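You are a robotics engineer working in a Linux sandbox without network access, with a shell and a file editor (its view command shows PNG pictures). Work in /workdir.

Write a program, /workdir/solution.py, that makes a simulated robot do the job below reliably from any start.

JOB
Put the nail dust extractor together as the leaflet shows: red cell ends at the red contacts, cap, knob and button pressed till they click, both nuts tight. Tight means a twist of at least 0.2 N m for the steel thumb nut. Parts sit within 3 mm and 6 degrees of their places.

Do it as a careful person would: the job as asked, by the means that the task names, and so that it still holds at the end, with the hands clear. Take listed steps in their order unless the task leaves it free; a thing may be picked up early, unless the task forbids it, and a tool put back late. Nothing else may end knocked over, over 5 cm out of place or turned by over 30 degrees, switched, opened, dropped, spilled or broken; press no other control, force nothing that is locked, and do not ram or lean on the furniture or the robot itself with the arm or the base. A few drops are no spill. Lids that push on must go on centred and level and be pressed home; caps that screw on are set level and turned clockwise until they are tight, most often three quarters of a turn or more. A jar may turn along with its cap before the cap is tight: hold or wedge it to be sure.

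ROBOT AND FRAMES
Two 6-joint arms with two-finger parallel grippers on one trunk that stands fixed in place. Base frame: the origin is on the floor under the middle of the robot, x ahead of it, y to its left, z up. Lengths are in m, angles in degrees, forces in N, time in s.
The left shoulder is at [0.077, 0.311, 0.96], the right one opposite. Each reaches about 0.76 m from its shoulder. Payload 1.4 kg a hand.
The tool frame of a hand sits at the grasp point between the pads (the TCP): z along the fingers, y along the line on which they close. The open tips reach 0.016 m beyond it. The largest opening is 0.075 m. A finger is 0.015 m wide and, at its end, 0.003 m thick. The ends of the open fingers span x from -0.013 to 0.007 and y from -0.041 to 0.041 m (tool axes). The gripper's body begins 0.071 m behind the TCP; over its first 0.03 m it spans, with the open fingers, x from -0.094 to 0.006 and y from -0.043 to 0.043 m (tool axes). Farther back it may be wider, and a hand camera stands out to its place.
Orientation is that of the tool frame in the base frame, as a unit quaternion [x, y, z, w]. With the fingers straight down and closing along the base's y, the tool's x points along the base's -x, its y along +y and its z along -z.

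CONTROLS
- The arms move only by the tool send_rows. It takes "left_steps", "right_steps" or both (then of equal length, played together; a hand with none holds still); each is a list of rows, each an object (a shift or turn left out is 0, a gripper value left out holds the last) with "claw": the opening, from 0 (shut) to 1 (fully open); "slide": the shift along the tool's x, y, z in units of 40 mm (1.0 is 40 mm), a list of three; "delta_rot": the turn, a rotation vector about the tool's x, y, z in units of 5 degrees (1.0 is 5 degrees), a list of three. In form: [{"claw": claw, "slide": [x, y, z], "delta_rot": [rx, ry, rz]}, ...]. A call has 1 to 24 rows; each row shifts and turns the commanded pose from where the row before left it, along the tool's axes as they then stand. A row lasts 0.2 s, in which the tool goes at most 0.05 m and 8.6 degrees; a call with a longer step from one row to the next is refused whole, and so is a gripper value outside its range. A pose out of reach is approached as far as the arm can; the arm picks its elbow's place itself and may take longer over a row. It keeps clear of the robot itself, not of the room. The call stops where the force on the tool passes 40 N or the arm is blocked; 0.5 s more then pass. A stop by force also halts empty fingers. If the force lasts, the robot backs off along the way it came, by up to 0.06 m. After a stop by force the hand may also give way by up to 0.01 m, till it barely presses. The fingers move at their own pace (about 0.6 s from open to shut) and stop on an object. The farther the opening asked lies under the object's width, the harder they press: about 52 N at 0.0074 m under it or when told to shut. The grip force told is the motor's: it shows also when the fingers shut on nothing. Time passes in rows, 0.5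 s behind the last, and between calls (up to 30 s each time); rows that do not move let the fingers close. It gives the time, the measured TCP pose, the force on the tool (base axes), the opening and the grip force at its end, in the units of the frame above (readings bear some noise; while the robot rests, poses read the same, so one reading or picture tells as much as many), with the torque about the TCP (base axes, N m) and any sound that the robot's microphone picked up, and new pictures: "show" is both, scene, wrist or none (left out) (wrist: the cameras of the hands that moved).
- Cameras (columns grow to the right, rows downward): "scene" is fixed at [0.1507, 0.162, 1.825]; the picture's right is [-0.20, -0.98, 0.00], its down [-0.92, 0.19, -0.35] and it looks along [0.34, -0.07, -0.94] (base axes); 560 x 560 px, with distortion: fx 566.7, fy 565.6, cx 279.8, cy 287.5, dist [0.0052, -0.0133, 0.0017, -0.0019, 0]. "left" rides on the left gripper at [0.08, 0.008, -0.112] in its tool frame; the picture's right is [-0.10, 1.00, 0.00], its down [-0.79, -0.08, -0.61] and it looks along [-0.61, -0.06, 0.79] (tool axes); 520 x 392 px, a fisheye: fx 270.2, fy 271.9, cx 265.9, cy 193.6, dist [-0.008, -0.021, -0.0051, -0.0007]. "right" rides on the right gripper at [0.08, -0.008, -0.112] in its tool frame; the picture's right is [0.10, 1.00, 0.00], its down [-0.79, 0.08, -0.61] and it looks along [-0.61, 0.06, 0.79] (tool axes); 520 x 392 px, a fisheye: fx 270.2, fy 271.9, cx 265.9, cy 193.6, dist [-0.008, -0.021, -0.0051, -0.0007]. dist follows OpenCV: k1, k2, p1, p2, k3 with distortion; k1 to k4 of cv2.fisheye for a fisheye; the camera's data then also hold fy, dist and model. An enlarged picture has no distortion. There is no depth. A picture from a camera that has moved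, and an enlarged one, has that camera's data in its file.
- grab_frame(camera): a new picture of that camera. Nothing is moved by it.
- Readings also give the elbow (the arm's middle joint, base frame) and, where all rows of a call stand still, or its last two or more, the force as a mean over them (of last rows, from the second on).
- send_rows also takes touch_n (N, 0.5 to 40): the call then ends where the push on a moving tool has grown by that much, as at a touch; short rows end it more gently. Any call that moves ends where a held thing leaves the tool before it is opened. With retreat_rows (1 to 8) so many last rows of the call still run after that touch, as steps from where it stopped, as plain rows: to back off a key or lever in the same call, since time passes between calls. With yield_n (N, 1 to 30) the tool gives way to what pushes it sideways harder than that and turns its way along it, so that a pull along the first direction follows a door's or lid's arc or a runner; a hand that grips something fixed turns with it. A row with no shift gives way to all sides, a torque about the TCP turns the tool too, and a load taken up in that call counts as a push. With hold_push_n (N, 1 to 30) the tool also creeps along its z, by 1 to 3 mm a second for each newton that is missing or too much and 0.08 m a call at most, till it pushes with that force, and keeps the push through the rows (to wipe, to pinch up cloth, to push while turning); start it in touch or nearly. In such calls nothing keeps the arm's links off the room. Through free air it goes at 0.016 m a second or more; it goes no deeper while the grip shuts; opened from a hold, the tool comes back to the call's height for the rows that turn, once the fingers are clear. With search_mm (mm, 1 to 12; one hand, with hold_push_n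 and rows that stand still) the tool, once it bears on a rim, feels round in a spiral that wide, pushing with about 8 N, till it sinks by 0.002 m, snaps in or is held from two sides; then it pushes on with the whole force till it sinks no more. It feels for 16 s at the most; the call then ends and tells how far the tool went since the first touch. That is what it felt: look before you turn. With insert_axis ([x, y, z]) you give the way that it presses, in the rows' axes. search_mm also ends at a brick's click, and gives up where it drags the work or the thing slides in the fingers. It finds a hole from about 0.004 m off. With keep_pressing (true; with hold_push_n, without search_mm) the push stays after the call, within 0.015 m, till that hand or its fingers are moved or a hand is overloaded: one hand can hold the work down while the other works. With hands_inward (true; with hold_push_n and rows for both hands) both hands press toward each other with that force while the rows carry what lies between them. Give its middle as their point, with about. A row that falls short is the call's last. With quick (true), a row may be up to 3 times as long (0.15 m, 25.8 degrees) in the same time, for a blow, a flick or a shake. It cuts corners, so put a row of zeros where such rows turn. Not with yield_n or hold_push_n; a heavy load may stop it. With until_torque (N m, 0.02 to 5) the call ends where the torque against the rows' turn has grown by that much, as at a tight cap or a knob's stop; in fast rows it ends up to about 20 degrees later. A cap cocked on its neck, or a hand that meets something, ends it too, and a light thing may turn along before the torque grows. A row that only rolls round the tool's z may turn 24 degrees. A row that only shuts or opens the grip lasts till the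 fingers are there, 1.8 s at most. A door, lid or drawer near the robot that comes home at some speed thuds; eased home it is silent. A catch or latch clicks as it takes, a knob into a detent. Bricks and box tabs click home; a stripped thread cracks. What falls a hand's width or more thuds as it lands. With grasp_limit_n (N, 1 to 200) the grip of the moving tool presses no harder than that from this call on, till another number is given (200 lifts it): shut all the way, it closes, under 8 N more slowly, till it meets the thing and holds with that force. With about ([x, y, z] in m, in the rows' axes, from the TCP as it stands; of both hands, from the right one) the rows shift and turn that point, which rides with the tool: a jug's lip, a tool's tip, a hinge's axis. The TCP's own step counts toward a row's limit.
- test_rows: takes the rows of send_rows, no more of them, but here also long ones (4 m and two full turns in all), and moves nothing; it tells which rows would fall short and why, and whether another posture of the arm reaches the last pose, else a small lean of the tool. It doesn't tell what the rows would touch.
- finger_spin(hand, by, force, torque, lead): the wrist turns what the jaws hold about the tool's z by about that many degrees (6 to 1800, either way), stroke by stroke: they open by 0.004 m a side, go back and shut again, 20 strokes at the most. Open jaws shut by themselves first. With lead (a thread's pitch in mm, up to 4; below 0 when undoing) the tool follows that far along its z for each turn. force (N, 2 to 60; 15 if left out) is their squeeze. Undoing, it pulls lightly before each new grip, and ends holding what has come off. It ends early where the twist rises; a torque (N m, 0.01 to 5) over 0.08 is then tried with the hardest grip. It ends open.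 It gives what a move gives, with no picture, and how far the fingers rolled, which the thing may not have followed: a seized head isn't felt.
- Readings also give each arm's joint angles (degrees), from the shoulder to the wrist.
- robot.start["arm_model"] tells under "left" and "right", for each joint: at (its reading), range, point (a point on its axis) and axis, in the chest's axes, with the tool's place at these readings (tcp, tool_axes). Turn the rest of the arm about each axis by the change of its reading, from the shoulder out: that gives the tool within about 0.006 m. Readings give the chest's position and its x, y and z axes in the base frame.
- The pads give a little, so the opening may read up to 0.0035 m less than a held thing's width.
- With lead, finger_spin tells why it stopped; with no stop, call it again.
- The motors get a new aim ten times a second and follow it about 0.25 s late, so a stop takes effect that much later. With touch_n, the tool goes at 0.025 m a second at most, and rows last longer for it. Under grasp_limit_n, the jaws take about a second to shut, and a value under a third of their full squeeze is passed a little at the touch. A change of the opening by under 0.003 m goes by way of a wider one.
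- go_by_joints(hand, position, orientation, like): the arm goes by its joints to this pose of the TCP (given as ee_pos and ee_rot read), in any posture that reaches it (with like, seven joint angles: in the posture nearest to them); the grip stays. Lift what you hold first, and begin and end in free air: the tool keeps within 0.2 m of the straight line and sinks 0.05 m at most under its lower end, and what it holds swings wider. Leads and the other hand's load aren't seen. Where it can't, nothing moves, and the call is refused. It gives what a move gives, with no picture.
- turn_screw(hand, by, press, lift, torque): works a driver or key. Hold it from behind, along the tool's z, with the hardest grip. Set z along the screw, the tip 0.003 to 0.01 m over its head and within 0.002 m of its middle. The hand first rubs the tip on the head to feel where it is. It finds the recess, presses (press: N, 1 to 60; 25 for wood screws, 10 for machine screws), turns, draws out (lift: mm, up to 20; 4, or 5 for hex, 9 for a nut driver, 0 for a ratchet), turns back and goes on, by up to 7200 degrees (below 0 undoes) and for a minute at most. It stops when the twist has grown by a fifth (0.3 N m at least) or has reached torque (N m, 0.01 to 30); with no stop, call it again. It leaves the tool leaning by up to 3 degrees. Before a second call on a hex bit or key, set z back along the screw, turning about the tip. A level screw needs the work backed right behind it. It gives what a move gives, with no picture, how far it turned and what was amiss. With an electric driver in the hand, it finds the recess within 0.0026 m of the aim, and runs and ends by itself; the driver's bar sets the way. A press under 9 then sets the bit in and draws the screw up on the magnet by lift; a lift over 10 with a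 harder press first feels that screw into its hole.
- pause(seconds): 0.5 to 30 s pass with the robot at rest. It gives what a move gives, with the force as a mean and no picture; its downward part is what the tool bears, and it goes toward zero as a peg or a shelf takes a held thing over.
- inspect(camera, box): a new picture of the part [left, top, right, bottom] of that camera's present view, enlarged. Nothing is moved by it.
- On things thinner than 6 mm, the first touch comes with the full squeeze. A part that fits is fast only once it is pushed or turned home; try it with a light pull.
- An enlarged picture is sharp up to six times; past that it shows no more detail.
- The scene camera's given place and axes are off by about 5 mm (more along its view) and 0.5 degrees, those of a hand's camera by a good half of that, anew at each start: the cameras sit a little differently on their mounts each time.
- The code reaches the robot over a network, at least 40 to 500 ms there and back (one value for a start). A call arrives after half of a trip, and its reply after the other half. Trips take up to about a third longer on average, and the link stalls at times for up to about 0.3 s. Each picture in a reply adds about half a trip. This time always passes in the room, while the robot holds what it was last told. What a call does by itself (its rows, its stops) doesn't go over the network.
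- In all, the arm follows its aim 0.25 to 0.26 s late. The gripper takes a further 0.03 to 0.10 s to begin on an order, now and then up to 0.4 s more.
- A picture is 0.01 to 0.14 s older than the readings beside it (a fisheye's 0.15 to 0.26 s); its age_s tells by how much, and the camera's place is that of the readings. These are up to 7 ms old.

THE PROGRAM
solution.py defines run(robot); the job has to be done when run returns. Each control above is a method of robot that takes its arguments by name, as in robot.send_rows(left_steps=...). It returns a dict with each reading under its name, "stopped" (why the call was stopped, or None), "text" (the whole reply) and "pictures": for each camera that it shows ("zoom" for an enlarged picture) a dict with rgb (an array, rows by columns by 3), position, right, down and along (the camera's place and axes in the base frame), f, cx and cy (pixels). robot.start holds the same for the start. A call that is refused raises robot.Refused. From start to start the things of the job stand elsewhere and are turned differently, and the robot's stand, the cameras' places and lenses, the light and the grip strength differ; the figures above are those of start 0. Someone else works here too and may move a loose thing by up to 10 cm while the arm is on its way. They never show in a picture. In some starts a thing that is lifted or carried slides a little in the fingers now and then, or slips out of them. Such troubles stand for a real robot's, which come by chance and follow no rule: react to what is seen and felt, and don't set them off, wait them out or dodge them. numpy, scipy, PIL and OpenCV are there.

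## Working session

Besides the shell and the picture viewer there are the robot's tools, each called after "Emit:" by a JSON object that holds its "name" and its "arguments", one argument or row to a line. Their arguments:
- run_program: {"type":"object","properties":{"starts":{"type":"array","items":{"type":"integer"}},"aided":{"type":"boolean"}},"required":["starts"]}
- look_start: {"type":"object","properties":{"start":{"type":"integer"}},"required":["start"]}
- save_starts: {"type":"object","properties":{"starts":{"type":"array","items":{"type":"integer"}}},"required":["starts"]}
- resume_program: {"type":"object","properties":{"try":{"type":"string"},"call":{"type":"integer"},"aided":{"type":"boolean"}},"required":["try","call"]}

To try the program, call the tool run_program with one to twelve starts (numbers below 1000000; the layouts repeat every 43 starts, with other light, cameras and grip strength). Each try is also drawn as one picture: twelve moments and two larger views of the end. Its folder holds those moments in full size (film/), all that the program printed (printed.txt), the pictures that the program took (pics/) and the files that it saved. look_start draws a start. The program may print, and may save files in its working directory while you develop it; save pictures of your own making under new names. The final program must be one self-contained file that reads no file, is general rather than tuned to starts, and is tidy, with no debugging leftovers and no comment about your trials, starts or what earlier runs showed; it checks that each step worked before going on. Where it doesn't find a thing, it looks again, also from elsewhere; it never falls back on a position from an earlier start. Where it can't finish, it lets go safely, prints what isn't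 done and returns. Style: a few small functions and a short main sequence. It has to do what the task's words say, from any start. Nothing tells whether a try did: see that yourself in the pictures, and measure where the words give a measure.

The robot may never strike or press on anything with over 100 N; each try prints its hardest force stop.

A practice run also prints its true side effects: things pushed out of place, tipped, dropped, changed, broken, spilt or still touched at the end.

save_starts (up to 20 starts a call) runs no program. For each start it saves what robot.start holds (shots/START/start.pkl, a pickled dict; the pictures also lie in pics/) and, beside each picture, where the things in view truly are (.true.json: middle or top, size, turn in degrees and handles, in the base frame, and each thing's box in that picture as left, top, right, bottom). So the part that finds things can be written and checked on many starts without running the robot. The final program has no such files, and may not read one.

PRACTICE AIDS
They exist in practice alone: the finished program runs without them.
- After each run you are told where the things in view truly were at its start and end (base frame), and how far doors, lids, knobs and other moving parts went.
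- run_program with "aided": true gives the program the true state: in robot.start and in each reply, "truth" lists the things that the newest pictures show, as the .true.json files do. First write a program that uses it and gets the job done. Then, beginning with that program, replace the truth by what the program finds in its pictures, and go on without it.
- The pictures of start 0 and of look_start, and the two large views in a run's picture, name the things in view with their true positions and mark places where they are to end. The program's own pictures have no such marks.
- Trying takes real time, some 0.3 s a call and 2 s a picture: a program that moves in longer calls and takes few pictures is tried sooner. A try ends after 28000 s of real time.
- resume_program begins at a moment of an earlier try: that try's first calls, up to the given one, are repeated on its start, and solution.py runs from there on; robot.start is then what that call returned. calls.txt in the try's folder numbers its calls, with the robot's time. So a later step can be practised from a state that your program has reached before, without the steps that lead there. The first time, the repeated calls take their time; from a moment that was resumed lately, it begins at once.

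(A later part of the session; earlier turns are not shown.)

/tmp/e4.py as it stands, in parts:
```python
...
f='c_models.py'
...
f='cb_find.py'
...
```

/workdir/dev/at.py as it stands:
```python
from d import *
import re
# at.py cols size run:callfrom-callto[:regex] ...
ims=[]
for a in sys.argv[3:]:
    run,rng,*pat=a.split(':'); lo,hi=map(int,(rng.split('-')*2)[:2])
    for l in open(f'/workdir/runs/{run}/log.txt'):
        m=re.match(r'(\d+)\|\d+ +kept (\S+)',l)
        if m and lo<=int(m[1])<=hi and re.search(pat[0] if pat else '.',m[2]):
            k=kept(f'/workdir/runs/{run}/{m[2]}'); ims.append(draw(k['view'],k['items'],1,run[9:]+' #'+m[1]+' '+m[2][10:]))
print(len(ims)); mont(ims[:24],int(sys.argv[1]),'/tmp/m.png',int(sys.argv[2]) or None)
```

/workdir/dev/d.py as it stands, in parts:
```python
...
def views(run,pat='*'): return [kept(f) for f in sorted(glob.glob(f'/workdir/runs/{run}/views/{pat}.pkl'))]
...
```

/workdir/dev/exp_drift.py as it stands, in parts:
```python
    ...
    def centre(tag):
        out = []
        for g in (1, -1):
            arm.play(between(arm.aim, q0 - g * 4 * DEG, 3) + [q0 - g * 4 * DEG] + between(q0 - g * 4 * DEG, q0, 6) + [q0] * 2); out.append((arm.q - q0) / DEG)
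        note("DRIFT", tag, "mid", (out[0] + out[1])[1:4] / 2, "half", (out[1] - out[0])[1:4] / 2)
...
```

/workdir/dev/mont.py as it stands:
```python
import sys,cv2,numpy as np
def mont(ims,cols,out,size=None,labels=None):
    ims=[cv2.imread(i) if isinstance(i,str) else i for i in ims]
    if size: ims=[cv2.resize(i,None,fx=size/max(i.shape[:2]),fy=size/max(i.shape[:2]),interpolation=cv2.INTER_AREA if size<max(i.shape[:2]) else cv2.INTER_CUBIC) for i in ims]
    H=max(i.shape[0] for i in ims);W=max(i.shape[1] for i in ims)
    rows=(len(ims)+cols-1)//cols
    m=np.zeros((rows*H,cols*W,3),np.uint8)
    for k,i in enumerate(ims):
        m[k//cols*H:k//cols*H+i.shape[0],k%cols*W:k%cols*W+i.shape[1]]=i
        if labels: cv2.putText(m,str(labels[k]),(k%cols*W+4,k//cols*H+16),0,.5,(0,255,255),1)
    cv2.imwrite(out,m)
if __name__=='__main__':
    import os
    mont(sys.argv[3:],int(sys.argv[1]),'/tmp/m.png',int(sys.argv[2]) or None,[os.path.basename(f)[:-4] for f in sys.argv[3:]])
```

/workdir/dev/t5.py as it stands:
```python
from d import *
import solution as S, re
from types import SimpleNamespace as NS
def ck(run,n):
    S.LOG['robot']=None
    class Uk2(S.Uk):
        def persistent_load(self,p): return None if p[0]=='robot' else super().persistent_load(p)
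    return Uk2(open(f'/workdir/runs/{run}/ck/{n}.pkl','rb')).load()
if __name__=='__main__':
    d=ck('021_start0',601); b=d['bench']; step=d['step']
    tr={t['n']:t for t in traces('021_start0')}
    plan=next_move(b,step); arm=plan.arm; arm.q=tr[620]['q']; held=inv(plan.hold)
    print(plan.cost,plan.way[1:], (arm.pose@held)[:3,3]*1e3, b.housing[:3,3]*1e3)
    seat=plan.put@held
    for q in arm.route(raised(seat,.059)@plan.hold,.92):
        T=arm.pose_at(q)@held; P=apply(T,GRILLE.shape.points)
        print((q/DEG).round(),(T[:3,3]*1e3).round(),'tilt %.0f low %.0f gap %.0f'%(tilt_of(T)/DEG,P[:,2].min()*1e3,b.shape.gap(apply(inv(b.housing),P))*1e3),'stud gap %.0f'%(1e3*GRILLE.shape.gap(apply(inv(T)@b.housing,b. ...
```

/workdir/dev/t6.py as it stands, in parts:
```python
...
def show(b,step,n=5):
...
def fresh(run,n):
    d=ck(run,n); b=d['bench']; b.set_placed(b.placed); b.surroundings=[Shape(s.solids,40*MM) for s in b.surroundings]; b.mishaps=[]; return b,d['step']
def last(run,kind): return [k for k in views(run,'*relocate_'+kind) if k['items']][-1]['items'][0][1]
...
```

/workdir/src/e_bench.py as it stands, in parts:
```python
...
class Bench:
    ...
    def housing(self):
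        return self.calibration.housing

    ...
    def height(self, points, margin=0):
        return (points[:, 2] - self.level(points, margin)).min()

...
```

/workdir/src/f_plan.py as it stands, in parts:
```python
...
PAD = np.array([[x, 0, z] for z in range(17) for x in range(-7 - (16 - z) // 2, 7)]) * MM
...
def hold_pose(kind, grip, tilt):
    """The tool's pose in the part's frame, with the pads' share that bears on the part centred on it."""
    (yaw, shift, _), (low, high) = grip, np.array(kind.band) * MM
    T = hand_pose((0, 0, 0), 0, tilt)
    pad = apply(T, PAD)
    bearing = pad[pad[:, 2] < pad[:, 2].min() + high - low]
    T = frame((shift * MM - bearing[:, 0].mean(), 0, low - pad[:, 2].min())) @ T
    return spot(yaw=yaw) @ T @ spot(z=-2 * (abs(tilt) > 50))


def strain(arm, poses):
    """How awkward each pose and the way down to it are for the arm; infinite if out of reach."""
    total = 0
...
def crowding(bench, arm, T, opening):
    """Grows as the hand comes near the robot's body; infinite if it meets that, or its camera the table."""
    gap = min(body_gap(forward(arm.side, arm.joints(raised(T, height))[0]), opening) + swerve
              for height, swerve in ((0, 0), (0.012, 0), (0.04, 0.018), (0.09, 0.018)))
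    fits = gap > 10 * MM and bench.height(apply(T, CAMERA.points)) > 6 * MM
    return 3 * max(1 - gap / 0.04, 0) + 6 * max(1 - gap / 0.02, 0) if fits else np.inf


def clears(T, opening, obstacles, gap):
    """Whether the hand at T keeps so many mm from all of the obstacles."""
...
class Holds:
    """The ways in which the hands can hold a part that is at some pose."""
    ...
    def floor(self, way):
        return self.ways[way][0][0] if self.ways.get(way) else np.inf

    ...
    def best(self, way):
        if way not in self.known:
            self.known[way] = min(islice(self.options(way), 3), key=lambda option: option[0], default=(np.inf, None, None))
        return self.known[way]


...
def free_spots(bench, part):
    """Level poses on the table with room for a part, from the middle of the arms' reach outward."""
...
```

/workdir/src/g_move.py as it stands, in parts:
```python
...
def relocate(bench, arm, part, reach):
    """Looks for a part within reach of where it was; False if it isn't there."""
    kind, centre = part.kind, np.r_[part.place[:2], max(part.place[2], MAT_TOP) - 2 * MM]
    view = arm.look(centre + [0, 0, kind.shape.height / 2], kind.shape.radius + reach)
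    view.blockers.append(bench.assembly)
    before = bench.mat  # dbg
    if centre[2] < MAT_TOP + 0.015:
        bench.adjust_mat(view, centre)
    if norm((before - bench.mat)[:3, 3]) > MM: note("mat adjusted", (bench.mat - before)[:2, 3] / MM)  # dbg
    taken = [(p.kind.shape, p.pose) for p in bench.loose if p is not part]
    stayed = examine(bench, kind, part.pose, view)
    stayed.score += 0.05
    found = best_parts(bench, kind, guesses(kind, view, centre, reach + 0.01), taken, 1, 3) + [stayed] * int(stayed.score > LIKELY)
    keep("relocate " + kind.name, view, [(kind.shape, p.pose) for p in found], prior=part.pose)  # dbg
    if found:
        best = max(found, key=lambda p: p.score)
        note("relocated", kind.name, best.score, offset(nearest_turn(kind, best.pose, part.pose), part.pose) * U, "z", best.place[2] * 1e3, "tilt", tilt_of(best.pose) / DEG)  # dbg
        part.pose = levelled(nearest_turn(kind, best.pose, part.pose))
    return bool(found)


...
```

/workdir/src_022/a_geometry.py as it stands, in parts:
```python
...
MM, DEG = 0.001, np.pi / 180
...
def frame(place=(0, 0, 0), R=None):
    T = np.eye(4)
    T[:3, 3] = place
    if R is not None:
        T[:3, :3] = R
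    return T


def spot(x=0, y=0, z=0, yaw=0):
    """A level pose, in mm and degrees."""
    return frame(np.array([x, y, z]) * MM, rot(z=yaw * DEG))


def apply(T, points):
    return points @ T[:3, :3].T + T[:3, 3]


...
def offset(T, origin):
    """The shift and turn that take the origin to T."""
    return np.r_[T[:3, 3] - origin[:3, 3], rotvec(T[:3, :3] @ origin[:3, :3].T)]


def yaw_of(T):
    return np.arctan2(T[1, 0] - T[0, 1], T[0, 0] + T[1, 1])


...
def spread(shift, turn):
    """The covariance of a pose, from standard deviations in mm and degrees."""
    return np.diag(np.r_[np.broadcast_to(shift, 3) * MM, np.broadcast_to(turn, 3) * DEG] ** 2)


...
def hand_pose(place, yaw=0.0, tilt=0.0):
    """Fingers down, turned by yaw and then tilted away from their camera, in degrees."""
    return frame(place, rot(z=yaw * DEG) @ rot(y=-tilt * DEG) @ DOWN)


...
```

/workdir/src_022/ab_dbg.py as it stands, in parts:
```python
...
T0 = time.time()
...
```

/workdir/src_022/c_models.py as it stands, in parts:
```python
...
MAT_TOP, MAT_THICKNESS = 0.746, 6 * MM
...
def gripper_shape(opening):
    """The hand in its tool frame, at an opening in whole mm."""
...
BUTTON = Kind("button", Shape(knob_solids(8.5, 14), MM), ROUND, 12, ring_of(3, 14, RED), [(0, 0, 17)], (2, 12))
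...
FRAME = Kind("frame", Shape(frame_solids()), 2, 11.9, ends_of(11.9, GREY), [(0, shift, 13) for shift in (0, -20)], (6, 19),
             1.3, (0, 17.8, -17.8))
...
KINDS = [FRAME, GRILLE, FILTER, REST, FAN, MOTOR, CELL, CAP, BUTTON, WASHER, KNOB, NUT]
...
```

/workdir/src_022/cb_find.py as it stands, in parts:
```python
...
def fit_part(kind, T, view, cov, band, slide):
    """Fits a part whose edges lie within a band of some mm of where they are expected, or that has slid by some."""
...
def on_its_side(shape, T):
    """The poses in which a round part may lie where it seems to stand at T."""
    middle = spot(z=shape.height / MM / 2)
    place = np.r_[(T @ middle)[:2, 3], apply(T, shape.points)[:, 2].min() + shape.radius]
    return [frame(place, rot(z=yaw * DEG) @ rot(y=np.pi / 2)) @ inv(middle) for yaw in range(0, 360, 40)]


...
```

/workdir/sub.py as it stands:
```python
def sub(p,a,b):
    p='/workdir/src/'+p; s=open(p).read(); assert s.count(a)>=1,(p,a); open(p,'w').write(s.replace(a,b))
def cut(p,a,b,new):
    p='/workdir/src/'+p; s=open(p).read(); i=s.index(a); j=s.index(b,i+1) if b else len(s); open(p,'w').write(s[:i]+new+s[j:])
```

```bash
cd /workdir/dev; export OPENBLAS_NUM_THREADS=1; cat > t7.py <<'E'
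from t6 import *
b,step=fresh('024_start21',321); p=[p for p in b.loose if p.kind is BUTTON][0]; p.pose=last('024_start21','button')
src=Holds(b,p,p.pose); shape=p.kind.shape
print(b.housing[:3,3],yaw_of(b.housing)/DEG)
for k,T in zip(range(6),free_spots(b,p)):
  print(T[:3,3])
  for pose in on_its_side(shape,T)[3:7]:
    l=Holds(b,p,pose)
    for way in [w for w in src.ways if src.best(w)[0]<np.inf]:
        print('  ',way[0].side,way[2],pose[:3,2].round(1),'%.1f'%l.floor(way),'%.1f'%l.best(way)[0],[(round(float(crowding(b,way[0],P,41)),1),round(1e3*float(b.height(apply(P,gripper_shape(27).points),4*MM)),1),clears(P,27,l.obstacles,3)) for _,P in l.ways[way][:3]])
E
timeout 60 python t7.py
```

```text
[ 0.37 -0.03  0.75] -0.43216476570551965
[0.32 0.12 0.75]
   left -105 [-0.5  0.9  0. ] 0.0 inf [(0.0, -0.6, False), (0.0, -4.1, False), (0.0, -4.1, False)]
   right -105 [-0.5  0.9  0. ] 1.0 inf [(inf, -10.0, False), (4.3, -9.1, False), (0.0, -7.1, False)]
   left -105 [-0.9  0.3  0. ] 0.0 inf [(0.0, -0.6, False), (0.0, -4.1, False), (0.0, -4.1, True)]
   right -105 [-0.9  0.3  0. ] 0.6 inf [(0.0, -4.1, False), (0.0, -7.1, False), (0.0, -0.6, False)]
   left -105 [-0.9 -0.3  0. ] 0.2 inf [(0.0, -4.1, True), (0.0, -0.6, True), (0.0, -4.1, True)]
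   right -105 [-0.9 -0.3  0. ] 0.9 inf [(0.0, -7.1, False), (0.0, -9.1, False), (0.0, -10.0, False)]
   left -105 [-0.5 -0.9  0. ] 0.7 inf [(0.0, -4.1, True), (0.0, -0.6, True), (0.0, -7.1, False)]
   right -105 [-0.5 -0.9  0. ] inf inf []
[0.32 0.18 0.75]
   left -105 [-0.5  0.9  0. ] 0.1 inf [(0.0, -0.6, True), (0.0, -4.1, True), (0.0, -4.1, True)]
   right -105 [-0.5  0.9  0. ] 1.0 inf [(inf, -10.0, False), (inf, -21.0, False)]
   left -105 [-0.9  0.3  0. ] 0.0 inf [(0.0, -0.6, True), (0.0, -4.1, True), (0.0, -4.1, True)]
   right -105 [-0.9  0.3  0. ] 0.6 inf [(0.0, -4.1, True), (0.0, -7.1, True), (0.1, -9.1, False)]
   left -105 [-0.9 -0.3  0. ] 0.1 inf [(0.0, -0.6, True), (0.0, -4.1, True), (0.0, -7.1, False)]
   right -105 [-0.9 -0.3  0. ] 4.0 inf [(0.0, -10.0, False), (0.0, -21.0, False)]
   left -105 [-0.5 -0.9  0. ] 0.5 inf [(0.0, -4.1, True), (0.0, -7.1, False), (0.0, -0.6, True)]
   right -105 [-0.5 -0.9  0. ] inf inf []
[ 0.32 -0.22  0.75]
   left -105 [-0.5  0.9  0. ] inf inf []
   right -105 [-0.5  0.9  0. ] 0.4 inf [(0.0, -4.1, True), (0.0, -0.6, True), (0.0, -7.1, False)]
   left -105 [-0.9  0.3  0. ] 8.2 inf [(0.0, -21.0, False)]
   right -105 [-0.9  0.3  0. ] 0.1 inf [(0.0, -0.6, True), (0.0, -4.1, True), (0.0, -4.1, True)]
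   left -105 [-0.9 -0.3  0. ] 0.8 inf [(0.0, -7.1, False), (0.0, -9.1, False), (0.4, -10.0, False)]
   right -105 [-0.9 -0.3  0. ] 0.0 inf [(0.0, -0.6, True), (0.0, -4.1, True), (0.0, -4.1, True)]
   left -105 [-0.5 -0.9  0. ] 1.0 inf [(inf, -21.0, False), (inf, -10.0, False)]
   right -105 [-0.5 -0.9  0. ] 0.1 inf [(0.0, -0.6, True), (0.0, -4.1, True), (0.0, -7.1, False)]
[0.32 0.24 0.75]
   left -105 [-0.5  0.9  0. ] 0.1 inf [(0.0, -0.6, True), (0.0, -4.1, True), (0.0, -7.1, False)]
   right -105 [-0.5  0.9  0. ] 1.1 inf [(inf, -21.0, True), (inf, -10.0, True)]
   left -105 [-0.9  0.3  0. ] 0.0 inf [(0.0, -0.6, True), (0.0, -4.1, True), (0.0, -4.1, True)]
   right -105 [-0.9  0.3  0. ] 0.8 inf [(0.0, -7.1, True), (0.2, -9.1, False), (0.8, -10.0, False)]
   left -105 [-0.9 -0.3  0. ] 0.1 inf [(0.0, -0.6, True), (0.0, -4.1, True), (0.0, -4.1, True)]
   right -105 [-0.9 -0.3  0. ] inf inf []
   left -105 [-0.5 -0.9  0. ] 0.4 inf [(0.0, -4.1, True), (0.0, -0.6, True), (0.0, -7.1, False)]
   right -105 [-0.5 -0.9  0. ] inf inf []
[0.38 0.3  0.75]
   left -105 [-0.5  0.9  0. ] 0.2 inf [(0.0, -4.1, True), (0.0, -0.6, True), (0.0, -4.1, True)]
   right -105 [-0.5  0.9  0. ] 0.9 inf [(inf, -34.5, False), (0.2, -21.0, False), (0.0, -10.0, False)]
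   left -105 [-0.9  0.3  0. ] 0.0 inf [(0.0, -0.6, True), (0.0, -4.1, True), (0.0, -4.1, True)]
   right -105 [-0.9  0.3  0. ] 1.1 inf [(0.0, -10.0, False), (0.0, -21.0, False), (inf, -34.5, False)]
   left -105 [-0.9 -0.3  0. ] 0.0 inf [(0.0, -0.6, True), (0.0, -4.1, True), (0.0, -4.1, True)]
   right -105 [-0.9 -0.3  0. ] inf inf []
   left -105 [-0.5 -0.9  0. ] 0.3 inf [(0.0, -4.1, True), (0.0, -0.6, True), (0.0, -4.1, True)]
   right -105 [-0.5 -0.9  0. ] inf inf []
[ 0.32 -0.28  0.75]
   left -105 [-0.5  0.9  0. ] inf inf []
   right -105 [-0.5  0.9  0. ] 0.3 inf [(0.0, -4.1, True), (0.0, -0.6, True), (0.0, -7.1, False)]
   left -105 [-0.9  0.3  0. ] inf inf []
   right -105 [-0.9  0.3  0. ] 0.0 inf [(0.0, -0.6, True), (0.0, -4.1, True), (0.0, -4.1, True)]
   left -105 [-0.9 -0.3  0. ] 0.9 inf [(0.0, -9.1, False), (0.4, -10.0, False), (0.8, -21.0, False)]
   right -105 [-0.9 -0.3  0. ] 0.0 inf [(0.0, -0.6, True), (0.0, -4.1, True), (0.0, -4.1, True)]
   left -105 [-0.5 -0.9  0. ] 1.1 inf [(inf, -21.0, False), (inf, -10.0, False), (inf, -34.5, False)]
   right -105 [-0.5 -0.9  0. ] 0.2 inf [(0.0, -0.6, True), (0.0, -4.1, True), (0.0, -7.1, False)]
```

```bash
cd /workdir; export OPENBLAS_NUM_THREADS=1; cat > /tmp/e.py <<'E'
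from sub import sub, cut
sub('f_plan.py', """    T = frame((shift * MM - bearing[:, 0].mean(), 0, low - pad[:, 2].min())) @ T
    return spot(yaw=yaw) @ T @ spot(z=-2 * (abs(tilt) > 50))
""", """    ahead = shift * MM - bearing[:, 0].mean()
    if abs(tilt) > 50:  # from the side, the tips reach only just past the part's axis
        ahead = np.sign(T[0, 2]) * (7 * MM - (pad[:, 0] * np.sign(T[0, 2])).max())
    return spot(yaw=yaw) @ frame((ahead, 0, low - pad[:, 2].min())) @ T
""")
E
PYTHONPATH=. python /tmp/e.py; python build.py; cd dev; cat > t7.py <<'E'
from t6 import *
for t in (-120,-105,-90,-75,-60,60,75,90,105,120):
    T=hold_pose(BUTTON,BUTTON.grips[0],t); P=apply(T,PAD)*1e3; near=P[np.abs(P[:,0])<1]
    print(t,'x',P[:,0].min().round(1),P[:,0].max().round(1),'z at axis',near[:,2].min().round(1),near[:,2].max().round(1))
b,step=fresh('024_start21',321); p=[p for p in b.loose if p.kind is BUTTON][0]; p.pose=last('024_start21','button')
show(b,step)
E
timeout 100 python t7.py
```

```text
2209 lines
-120 x -7.0 13.4 z at axis 5.7 28.2
-105 x -7.0 11.8 z at axis 7.7 25.6
-90 x -7.0 9.0 z at axis 7.0 23.0
-75 x -7.0 13.9 z at axis 4.7 20.2
-60 x -7.0 17.4 z at axis 2.0 17.8
60 x -13.4 7.0 z at axis 2.0 24.5
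75 x -11.8 7.0 z at axis 2.8 20.8
90 x -9.0 7.0 z at axis 2.0 18.0
105 x -13.9 7.0 z at axis 4.1 19.6
120 x -17.4 7.0 z at axis 5.5 21.3
   button rest 20.6 left way -105 pick tilt 16 yaw -8 gap 20 open 41 put tilt 15 [324. 174. 755.] part tilt 90 28s
   button rest 7.4 left way -60 pick tilt 30 yaw -60 gap 61 open 41 put tilt 30 [320. 180. 750.] part tilt 30 3s
   button seat 0.0 left way 5 pick tilt 5 yaw -30 gap 52 open 41 put tilt 5 [292.  40. 772.] part tilt 0 0s
```

```bash
cd /workdir; export OPENBLAS_NUM_THREADS=1; cat > /tmp/e.py <<'E'
from sub import sub, cut
sub('f_plan.py', """    T = hand_pose((0, 0, 0), 0, tilt)
    pad = apply(T, PAD)
    bearing = pad[pad[:, 2] < pad[:, 2].min() + high - low]
    ahead = shift * MM - bearing[:, 0].mean()
    if abs(tilt) > 50:  # from the side, the tips reach only just past the part's axis
        ahead = np.sign(T[0, 2]) * (7 * MM - (pad[:, 0] * np.sign(T[0, 2])).max())
    return spot(yaw=yaw) @ frame((ahead, 0, low - pad[:, 2].min())) @ T
""", """    T = hand_pose((0, 0, 0), 0, tilt)
    pad = apply(T, PAD)
    bearing = pad[pad[:, 2] < pad[:, 2].min() + high - low]
    ahead = shift * MM - bearing[:, 0].mean()
    if abs(tilt) > 50:  # from the side, the tips reach only just past the part's axis
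        ahead = np.sign(T[0, 2]) * (7 * MM - (pad[:, 0] * np.sign(T[0, 2])).max())
        bearing = pad[np.abs(pad[:, 0] + ahead) < 5 * MM]
    return spot(yaw=yaw) @ frame((ahead, 0, low - bearing[:, 2].min())) @ T
""")
sub('g_move.py', """    if centre[2] < MAT_TOP + 0.015:
""", """    if centre[2] < MAT_TOP + 0.015 and kind.shape.radius < 0.026:
""")
E
PYTHONPATH=. python /tmp/e.py; python build.py; cd dev; python - <<'E'
from d import *
print([(k.name,round(k.shape.radius*1e3,1)) for k in KINDS])
E
. ./L.sh; cd ..; cat dev/L.sh; W=150 L 024_start25 560 612 "follow|mend|kept|sink" | cut -c1-170 | head -70
```

```text
2210 lines
[('frame', np.float64(109.3)), ('grille', np.float64(109.3)), ('filter', np.float64(65.0)), ('wrist rest', np.float64(55.6)), ('fan', np.float64(51.2)), ('motor', np.float64(26.9)), ('cell', np.float64(25.5)), ('cap', np.float64(8.0)), ('button', np.float64(8.5)), ('washer', np.float64(9.4)), ('knob', np.float64(11.9)), ('nut', np.float64(12.7))]
L () 
{ 
    grep -E "^[0-9]+\|" runs/$1/log.txt | awk -F'|' -v a=$2 -v b=$3 '$1>=a && $1<=b' | grep -vE "kept|follow|stock|mend|checkpoint|${4:-zzz}" | sed -E 's/^([0-9]+)\|[0-9]+ +/\1 /; s/ +/ /g; s/\[ /[/g; s/ sd \[.*//' | cut -c1-${W:-110}
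}
560 seat 0.55 [0.03 0.63 -0.08 -0.08 0. 0.07]
562 at [1.08 1.55 45.62 0.23 -0.02 -0.02]
563 push 6 [-2.14 -1.54 -3.19 -0.15 0.5 -0.28] [3.1, -2.3, 7.4]
564 at [0.49 0.48 45.44 0.21 -0.01 -0.14]
565 push 12 [-4.23 -0.27 -6.14 0. 1.14 -0.34] [2.5, -3.0, 12.3]
566 at [0.17 0.21 45.12 0.2 0.05 -0.17]
567 TRUTH filter frame (0.55, 0.022, 0.86) -90.00 1 
567 at [0.17 0.21 45.12 0.2 0.05 -0.17]
569 TRUTH filter frame (0.551, 0.021, 0.875) -90.00 1 
569 TRUTH rubber washer (0.354, 0.16, 0.748) -33.00 34 
569 study_hold frame 0.55 [-0.94 -0.01 0.38 -0.05 -0.01 0.04] shown 0.78
570 housing left 0.55 [-0.28 0.04 -0.03 -0.03 -0.03 0.04]
572 TRUTH filter frame (0.549, 0.017, 0.866) -90.00 1 
573 seat 0.56 [0.66 0.73 0.27 -0.04 0.05 0.16]
575 TRUTH filter frame (0.552, 0.019, 0.867) -90.00 2 
576 seat 0.55 [0.38 0.75 0.12 -0.13 0.06 0.14]
580 TRUTH filter frame (0.551, 0.019, 0.867) -90.00 2 
581 seat 0.57 [0.7 0.55 0.28 -0.06 -0.04 0.14]
583 at [0.47 -0.72 45.79 -0.07 -0.2 0.05]
584 push 6 [-2.48 -0.81 -3.68 -0.02 0.61 -0.41] [3.1, -2.7, 7.1]
585 at [-0.42 -0.98 45.16 0.12 -0.12 -0.23]
586 push 12 [-4.6 -1.2 -5.93 -0.09 1.14 -0.41] [3.6, -3.2, 13.2]
587 at [-1.12 -1.86 44.69 0.1 -0.06 -0.29]
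588 TRUTH filter frame (0.55, 0.02, 0.86) -90.00 1 
588 at [-1.12 -1.86 44.69 0.1 -0.06 -0.29]
590 TRUTH filter frame (0.55, 0.02, 0.875) -90.00 1 
590 study_hold frame 0.55 [-0.7 0.05 0.41 0.03 -0.1 -0. ] shown 0.78
591 housing left 0.53 [-0.07 0.18 0.09 -0.01 -0.01 0.07]
593 TRUTH filter frame (0.547, 0.019, 0.867) -90.00 1 
594 seat 0.55 [0.33 0.08 0.28 -0. 0.17 0.16]
599 TRUTH filter frame (0.549, 0.02, 0.868) -90.00 2 
600 seat 0.55 [-0.32 -0.75 -0.04 0.06 0.05 0.02]
602 at [-1.69 1.21 45.39 0.04 -0.15 -0.05]
603 push 6 [-2.04 -0.7 -3. -0.19 0.54 -0.15] [1.8, -1.6, 6.9]
604 at [-1.95 1.2 45.09 0.06 -0.1 -0.06]
605 push 12 [-4.52 -0.47 -5.89 -0.05 1.17 -0.32] [0.8, -1.6, 11.7]
606 at [-2.34 0.59 44.98 -0.01 -0.06 -0.12]
607 TRUTH filter frame (0.547, 0.021, 0.86) -90.00 1 
607 at [-2.34 0.59 44.98 -0.01 -0.06 -0.12]
608 TROUBLE the frame does not go in
```

```bash
cd /workdir; . dev/L.sh; W=130 L 024_start25 470 560 "sink|push|TRUTH rubber" | head -60; echo; W=130 L 024_start25 608 680 "sink|TRUTH rubber" | head -60; ls runs/024_start25/views | grep -E "missed"
```

```text
470 at [-1.04 -0.21 44.96 -0.2 0.53 -0.5 ]
471 TRUTH filter frame (0.55, 0.021, 0.86) -90.00 0 
471 at [-1.04 -0.21 44.96 -0.2 0.53 -0.5 ]
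473 TRUTH filter frame (0.552, 0.02, 0.876) -90.00 1 
473 study_hold frame 0.56 [-0.21 0.03 0.32 0.13 -0.26 0.03] shown 0.77
474 housing left 0.54 [0.32 -0.04 0.67 -0.11 -0.11 0.14]
476 TRUTH filter frame (0.552, 0.02, 0.868) -90.00 1 
477 seat 0.54 [-0.17 -0.23 0.51 0.03 -0.03 0.17]
481 TRUTH filter frame (0.551, 0.019, 0.867) -90.00 1 
482 seat 0.57 [0.06 0.49 0.2 -0.04 -0.08 0.08]
484 TRUTH filter frame (0.551, 0.02, 0.867) -90.00 1 
485 seat 0.55 [-0.12 0.2 0.1 -0.09 -0.03 0.06]
490 at [0.23 0.55 46.09 -0.25 0.26 0.14]
492 at [-1.23 0.19 45.17 0.03 0.47 -0.25]
494 at [-1.2 -0.33 44.99 -0.07 0.49 -0.29]
495 TRUTH filter frame (0.549, 0.021, 0.86) -90.00 0 
495 at [-1.2 -0.33 44.99 -0.07 0.49 -0.29]
497 TRUTH filter frame (0.551, 0.02, 0.875) -90.00 0 
497 study_hold frame 0.56 [-0.88 -0.06 0.4 0.22 -0.03 0.2 ] shown 0.77
498 housing left 0.54 [-0.01 -0.05 0.52 -0.09 -0.07 0.09]
500 TRUTH filter frame (0.552, 0.019, 0.866) -90.00 1 
501 seat 0.55 [0.4 0.99 -0.02 -0.08 -0.05 0.15]
503 TRUTH filter frame (0.553, 0.02, 0.867) -90.00 1 
504 seat 0.55 [0.28 0.79 0.09 -0.12 -0.07 0.07]
507 seat 0.56 [0.34 0.84 0.17 -0.14 -0.04 0.12]
509 at [1.38 0.38 45.38 0.22 -0.06 0.17]
511 at [0.29 -1.02 45.16 0.29 -0.02 -0.08]
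513 at [0.45 -0.95 44.99 0.25 -0.01 -0.07]
514 TRUTH filter frame (0.551, 0.021, 0.86) -90.00 1 
514 at [0.45 -0.95 44.99 0.25 -0.01 -0.07]
516 TRUTH filter frame (0.552, 0.02, 0.875) -90.00 1 
516 study_hold frame 0.56 [-0.68 0.03 0.37 0.02 -0.01 -0.05] shown 0.77
517 housing left 0.52 [0.01 -0.34 0.29 -0.11 -0.07 0.09]
519 TRUTH filter frame (0.55, 0.019, 0.868) -90.00 2 
520 seat 0.55 [0.02 0.39 -0.02 -0.04 -0.03 0.09]
526 TRUTH filter frame (0.55, 0.02, 0.868) -90.00 2 
527 seat 0.54 [0.1 0.54 0.24 -0.03 0.01 0.01]
529 at [-0.82 0.35 46.01 -0.2 0.15 -0.01]
531 at [-2.14 0.25 44.88 0.11 0.35 -0.43]
533 at [-2.39 -0.48 44.77 0.09 0.32 -0.48]
534 TRUTH filter frame (0.548, 0.021, 0.86) -91.00 1 
534 at [-2.39 -0.48 44.77 0.09 0.32 -0.48]
536 TRUTH filter frame (0.549, 0.02, 0.875) -91.00 1 
536 study_hold frame 0.56 [-0.7 0.24 0.43 -0.03 -0.2 -0.16] shown 0.78
537 housing left 0.53 [0.06 -0.07 0.39 -0.04 -0.05 0.06]
539 TRUTH filter frame (0.554, 0.02, 0.869) -90.00 1 
540 seat 0.54 [0.08 -0.02 -0.26 -0.01 -0.06 0.11]
543 TRUTH filter frame (0.554, 0.019, 0.869) -90.00 1 
544 seat 0.53 [-0.18 0.18 -0.13 -0.03 -0.06 0.01]
546 at [3.12 0.5 45.8 -0.02 0.15 0.06]
548 at [2.46 0.22 45.47 0.05 0.24 -0.12]
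550 at [1.77 -0.89 45.1 0.07 0.26 -0.25]
551 TRUTH filter frame (0.552, 0.02, 0.86) -90.00 1 
551 at [1.77 -0.89 45.1 0.07 0.26 -0.25]
553 TRUTH filter frame (0.553, 0.02, 0.875) -90.00 1 
553 study_hold frame 0.56 [-0.62 0.04 0.34 -0.06 -0.01 -0.04] shown 0.77
554 housing left 0.54 [0.04 -0.1 0.13 -0.06 -0.05 0.07]
556 TRUTH filter frame (0.551, 0.02, 0.868) -90.00 1 
557 seat 0.55 [0.13 0.21 0.35 -0.06 -0.02 0.09]
559 TRUTH filter frame (0.552, 0.021, 0.868) -90.00 2 

608 TROUBLE the frame does not go in
613 TRUTH filter frame (0.563, 0.237, 0.779) -89.00 0 
613 study_hold frame 0.55 [-1.16 -0.17 0.41 0. 0.14 0.22] shown 0.77
618 put down [-1.16 1.72 0.44 0.14 0.22 0.16]
621 plan frame left seat cost 3.78 tilt 45.00 13 37 29 [-9. 40. 111. -20. 8. 8.] [-36. 45. 84. 8. 25. 28.]
624 TRUTH filter frame (0.566, 0.235, 0.756) -90.00 0 
624 relocated frame 0.53 [-7.72 0.8 -0.58 0.14 -0.84 -0.19] z 745.03 tilt 0.85
626 check_place frame 0.60 [-0.95 -0.46 -0.17 0.33 0.42 0.08] shown 0.93
629 check_place frame 0.61 [0.5 -0.67 -0.28 0.24 -0.1 -0.12] shown 0.90
635 settled [-0.34 -0.01 -0.02 -0.12 0.01 -0.05]
636 closed 12.50 13
638 TRUTH filter frame (0.567, 0.235, 0.785) -90.00 0 
638 study_hold frame 0.65 [-0.32 0.17 -0.12 0.39 0.19 0.01] shown 0.83
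640 TRUTH filter frame (0.555, 0.016, 0.882) -91.00 1 
640 study_hold frame 0.66 [-1.01 0.02 0.13 -0.02 0.14 -0.06] shown 0.83
641 TRUTH filter frame (0.556, 0.016, 0.882) -91.00 1 
641 housing left 0.60 [0.59 1.85 0.19 0.13 0. 0.17]
643 TRUTH filter frame (0.561, 0.021, 0.869) -90.00 1 
644 TRUTH filter frame (0.56, 0.021, 0.869) -90.00 1 
644 seat 0.64 [-0.43 -1.88 0.03 -0.26 -0.15 -0.15]
647 TRUTH filter frame (0.559, 0.02, 0.868) -90.00 1 
648 seat 0.63 [-0.42 -1.49 0.07 -0.26 -0.13 -0.2 ]
650 at [-0.14 0.97 43.79 0.19 0.82 -0. ]
651 push 6 [-3.07 -0.84 -8.43 -0.11 0.97 -0.12] [3.1, -1.7, 3.8]
652 at [-1.83 0.21 37.85 0.17 1.34 0.01]
652 at [-1.83 0.21 37.85 0.17 1.34 0.01]
655 push 6 [-2.24 -1.23 -3.35 -0.09 0.54 -0.28] [-0.5, 0.1, 6.7]
656 at [1.05 0.78 28.45 1. -1.13 0.26]
657 push 11 [-6.93 -0.8 -17.11 0.18 2.07 -0.54] [6.3, -3.7, 4.0]
658 at [-2.46 -0.63 6.61 1.03 0.32 0.01]
659 TRUTH fan wheel (0.558, 0.022, 0.781) -157.00 0 
659 TRUTH battery cell (0.446, 0.02, 0.784) -90.00 45 
659 TRUTH filter frame (0.557, 0.021, 0.82) -90.00 0 
659 at [-2.46 -0.63 6.61 1.03 0.32 0.01]
661 TRUTH filter frame (0.557, 0.021, 0.874) -90.00 0 
661 study_hold frame 0.67 [-0.76 -0.24 0.31 -1.14 0.21 0.03] shown 0.83
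662 housing left 0.63 [-0.04 -0.55 0.38 -0.16 -0.08 0.01]
664 TRUTH filter frame (0.559, 0.021, 0.869) -90.00 1 
665 seat 0.64 [-0.1 0.59 -0.49 -0.14 -0.09 -0.05]
667 TRUTH filter frame (0.559, 0.02, 0.869) -90.00 1 
668 seat 0.63 [-0.06 0.7 -0.22 -0.12 -0.1 -0.05]
670 at [-0.07 -0.15 45.89 0.14 0.15 0.03]
671 push 6 [-2.92 -0.32 -8.54 -0.07 1.02 -0.13] [3.9, -2.0, 3.3]
672 at [-1.49 0.14 39.15 0.16 0.7 0.07]
672 at [-1.49 0.14 39.15 0.16 0.7 0.07]
675 push 6 [-2.8 -0.69 -4.9 -0.39 0.71 0.06] [2.2, -1.7, 5.1]
676 at [-1.58 -0.78 -0.47 0.06 0.34 -0.16]
151_missed.pkl
151_missed.png
160_missed.pkl
160_missed.png
169_missed.pkl
169_missed.png
176_missed.pkl
176_missed.png
183_missed.pkl
183_missed.png
190_missed.pkl
190_missed.png
199_missed.pkl
199_missed.png
206_missed.pkl
206_missed.png
218_missed.pkl
218_missed.png
```

```bash
cd /workdir; . dev/L.sh; W=130 L 024_start25 405 452 "sink|push|TRUTH rubber" | head -60; echo; grep -E "^(42|43|44)[0-9]\|.*kept" runs/024_start25/log.txt | cut -c1-80; for r in 20 21 22 23 24 25 26 27 29 30; do grep -hE "(study_hold|check_place|relocated) frame" runs/024_start$r/log.txt | awk '{printf "%s:%s ", substr($2,1,1), $4}'; echo; done
```

```text
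405 settled [-0.79 0.34 0.84 0.66 -0.09 0.06]
406 closed 55.40 56
408 TRUTH wrist rest (0.474, -0.403, 0.793) 117.00 4 
408 study_hold wrist rest 0.52 [0.77 -0.77 -0.15 3.31 0.68 -0.4 ] shown 0.88
412 TRUTH wrist rest (0.434, 0.02, 0.822) -90.00 0 
412 study_hold wrist rest 0.51 [0.08 -0.81 1.11 -0.31 -0.09 0.12] shown 0.88
413 housing right 0.62 [0.17 -0.17 -0.12 0.01 0.08 0.07]
415 TRUTH wrist rest (0.438, 0.023, 0.807) -90.00 2 
416 seat 0.64 [-0.36 0.23 0.51 0.09 0.21 -0.09]
418 TRUTH wrist rest (0.437, 0.022, 0.807) -90.00 1 
419 seat 0.62 [-0.5 0.45 0.7 0.09 0.18 -0.09]
421 at [-0.85 0.05 3.83 -0.26 0.1 -0.04]
423 at [-1.5 0.64 -0.3 -0.28 0.13 0.01]
423 at [-1.5 0.64 -0.3 -0.28 0.13 0.01]
427 at [-1.32 0.38 -0.38 -0.19 0.15 0.13]
432 TRUTH wrist rest (0.434, 0.02, 0.793) -90.00 0 
432 housing right 0.60 [-0.6 0.58 -0.16 0.04 0.08 0.1 ]
433 check_seat wrist rest 0.53 [-1.38 0.01 0.17 0.03 -0.01 -0.02] shown 0.90
433 check_seat wrist rest 0.55 [0.25 -0.86 1.4 -0.31 0.11 -0.01] shown 0.90
433 rise 1.93 0.53 0.55
433 ===== frame
433 plan frame left seat cost 1.33 tilt 25.00 13 37 29 [-8. 45. 91. 14. 5. 8.] [-33. 56. 56. 43. 14. 32.]
438 relocated frame 0.67 [-3.7 -3.39 -0.47 -0.21 0.7 0.53] z 745.82 tilt 0.35
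440 check_place frame 0.63 [-0.15 -2.11 -0.57 0.35 0.07 -0.08] shown 0.92
443 check_place frame 0.58 [-0.52 0.71 -0.09 0.28 0.29 0.06] shown 0.80
445 settled [-0.8 -0.47 0.26 0.1 0.15 0.03]
446 closed 12.20 13
448 TRUTH filter frame (0.576, 0.233, 0.784) -90.00 0 
448 study_hold frame 0.62 [0.04 0.18 -0.24 0.42 0.26 0.02] shown 0.70
450 TRUTH filter frame (0.552, 0.015, 0.875) -91.00 9 
450 study_hold frame 0.56 [3.76 -0.01 -7.42 -0.01 9.2 0.25] shown 0.70
451 housing left 0.53 [1.73 1.69 0.65 0.17 -0.13 0.2 ]

432|65   kept views/136_housing
433|66   kept views/137_check_seat_wrist_rest
433|66   kept views/138_check_seat_wrist_rest
438|67   kept views/139_relocate_frame
440|68   kept views/140_check_place_frame
443|68   kept views/141_check_place_frame
448|68   kept views/142_study_hold_frame
r:0.66 c:0.58 c:0.57 s:0.56 s:0.58 

r:0.66 c:0.60 c:0.59 s:0.61 s:0.62 
r:0.67 c:0.62 c:0.59 s:0.63 s:0.64 
r:0.66 c:0.60 c:0.58 s:0.62 s:0.62 s:0.62 
r:0.67 c:0.63 c:0.58 s:0.62 s:0.56 s:0.56 s:0.56 s:0.56 s:0.56 s:0.56 s:0.55 s:0.55 s:0.55 r:0.53 c:0.60 c:0.61 s:0.65 s:0.66 s:0.67 
r:0.67 c:0.61 c:0.59 s:0.61 s:0.60 
r:0.66 c:0.59 c:0.56 s:0.57 s:0.56 
r:0.66 c:0.60 c:0.59 s:0.60 s:0.59 
r:0.64 c:0.57 c:0.55 s:0.55 s:0.57 
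```

```bash
cd /workdir/dev; export OPENBLAS_NUM_THREADS=1; cat d.py | head -40; cat > t8.py <<'E'
from d import *
import time
ks=views('024_start25','*study_hold_frame')
for k in ks[1:4]:
    v=k['view']; T0=k['items'][0][1]
    print(k['name'])
    for dx in (-10,-7,-4,0,4,7,10):
        t0=time.time(); f=fit_part(FRAME,frame((dx*MM,0,0))@T0,v,spread(2,3),2.5,0)
        print('  ',dx,'%.2f'%f.support,(offset(f.pose,T0)*U).round(1),'%.2fs'%(time.time()-t0))
E
timeout 100 python t8.py
```

```text
import sys,pickle,time,json,glob; sys.path.insert(0,'/workdir'); sys.path.insert(0,'/workdir/dev')
from solution import *
from mont import mont
np.set_printoptions(precision=2,suppress=True,linewidth=200)
U=np.array([1e3]*3+[1/DEG]*3)
def draw(view,items,scale=1,text=None):
    im=cv2.resize(view.rgb[:,:,::-1].copy(),None,fx=scale,fy=scale,interpolation=cv2.INTER_CUBIC)
    im=(255*(im/255.)**.75).astype(np.uint8)
    for k,(sh,T) in enumerate(items):
        for p in (view.project(view.edges(sh,T,5000)[0])+.5)*scale-.5: cv2.circle(im,tuple((p*16).astype(int)),12,[(255,0,255),(0,255,255),(255,255,0)][k%3],-1,cv2.LINE_AA,4)
    if text: cv2.putText(im,text,(4,16),0,.55,(0,0,0),3); cv2.putText(im,text,(4,16),0,.55,(0,255,255),1)
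    return im
def load(run,name='data'): return pickle.load(open(f'/workdir/runs/{run}/{name}.pkl','rb'))
import solution as _S
_C={}
def _sol(x):
    k=(len(x),float(x[-1].sum()))
    if k not in _C: _C[k]=Shape(x); _C[k].tag='assembly'
    return _C[k]
def shape_of(tag):
    if tag is None: return None
    if isinstance(tag,tuple): return gripper_shape(tag[1]) if tag[0]=='gripper' else STEPS[tag[1]].guide if tag[0]=='guide' else _sol(tag[1])
    if tag in('mat','deck'): return MAT if tag=='mat' else DECK
    return {'housing':HOUSING,'fingers':OPEN_FINGERS}.get(tag) or [k for k in _S.KINDS if k.name==tag][0].shape
def kept(path):
    path=path[:-4] if path[-4]=='.' else path
    d=pickle.load(open(path+'.pkl','rb')); pic=dict(rgb=cv2.imread(path+'.png')[:,:,::-1].copy(),f=d['f'],cx=d['c'][0],cy=d['c'][1])
    d['view']=View(pic,d['pose'],[(shape_of(t),T) for t,T in d['blockers']]); d['items']=[(shape_of(t),T) for t,T in d['items']]; d['name']=path.split('/')[-3][4:]+' '+path.split('/')[-1]
    return d
def views(run,pat='*'): return [kept(f) for f in sorted(glob.glob(f'/workdir/runs/{run}/views/{pat}.pkl'))]
def traces(run):
    f=open(f'/workdir/runs/{run}/trace.pkl','rb'); out=[]
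    while True:
        try: out.append(pickle.load(f))
        except EOFError: return out
start25 143_study_hold_frame
   -10 0.64 [-7.   0.1  1.4 -0.1 -0.7 -0.1] 0.15s
   -7 0.64 [-6.9  0.1  1.4 -0.1 -0.7 -0.1] 0.13s
   -4 0.64 [-6.7  0.1  1.3 -0.1 -0.8 -0.1] 0.11s
   0 0.56 [ 0.5  0.1 -0.2 -0.1 -0.1 -0.1] 0.12s
   4 0.56 [ 6.5 -0.2 -1.4  0.2  0.4  0.1] 0.12s
   7 0.56 [ 7.  -0.2 -1.5  0.1  0.2  0. ] 0.12s
   10 0.56 [ 7.3 -0.2 -1.5  0.1 -0.   0. ] 0.12s
start25 152_study_hold_frame
   -10 0.64 [-7.7  0.   0.2 -0.1 -0.5 -0. ] 0.13s
   -7 0.64 [-7.6  0.   0.2 -0.1 -0.5 -0.1] 0.12s
   -4 0.65 [-7.4  0.   0.2 -0.1 -0.6 -0.1] 0.12s
   0 0.56 [-0.  0.  0. -0. -0. -0.] 0.10s
   4 0.56 [ 6.3 -0.1 -0.2  0.1  0.6  0.2] 0.10s
   7 0.56 [ 6.7 -0.1 -0.2  0.   0.4  0.1] 0.10s
   10 0.55 [ 7.1 -0.  -0.2 -0.1  0.2 -0. ] 0.10s
start25 161_study_hold_frame
   -10 0.64 [-7.7  0.1  0.3 -0.1 -0.5 -0.3] 0.10s
   -7 0.63 [-7.5  0.1  0.3 -0.2 -0.6 -0.3] 0.11s
   -4 0.64 [-7.3  0.1  0.2 -0.2 -0.7 -0.3] 0.13s
   0 0.55 [ 0.   0.2  0.  -0.1 -0.  -0.2] 0.12s
   4 0.55 [ 6.3  0.  -0.3 -0.1  0.6 -0. ] 0.12s
   7 0.55 [ 6.8  0.1 -0.3 -0.2  0.4 -0.2] 0.12s
   10 0.55 [ 7.1  0.2 -0.2 -0.2  0.2 -0.2] 0.12s
```

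```bash
cd /workdir/dev; python at.py 2 700 024_start25:448-451:study_hold 024_start25:471-471:missed 024_start25:640-640:study_hold
```

```text
4
```

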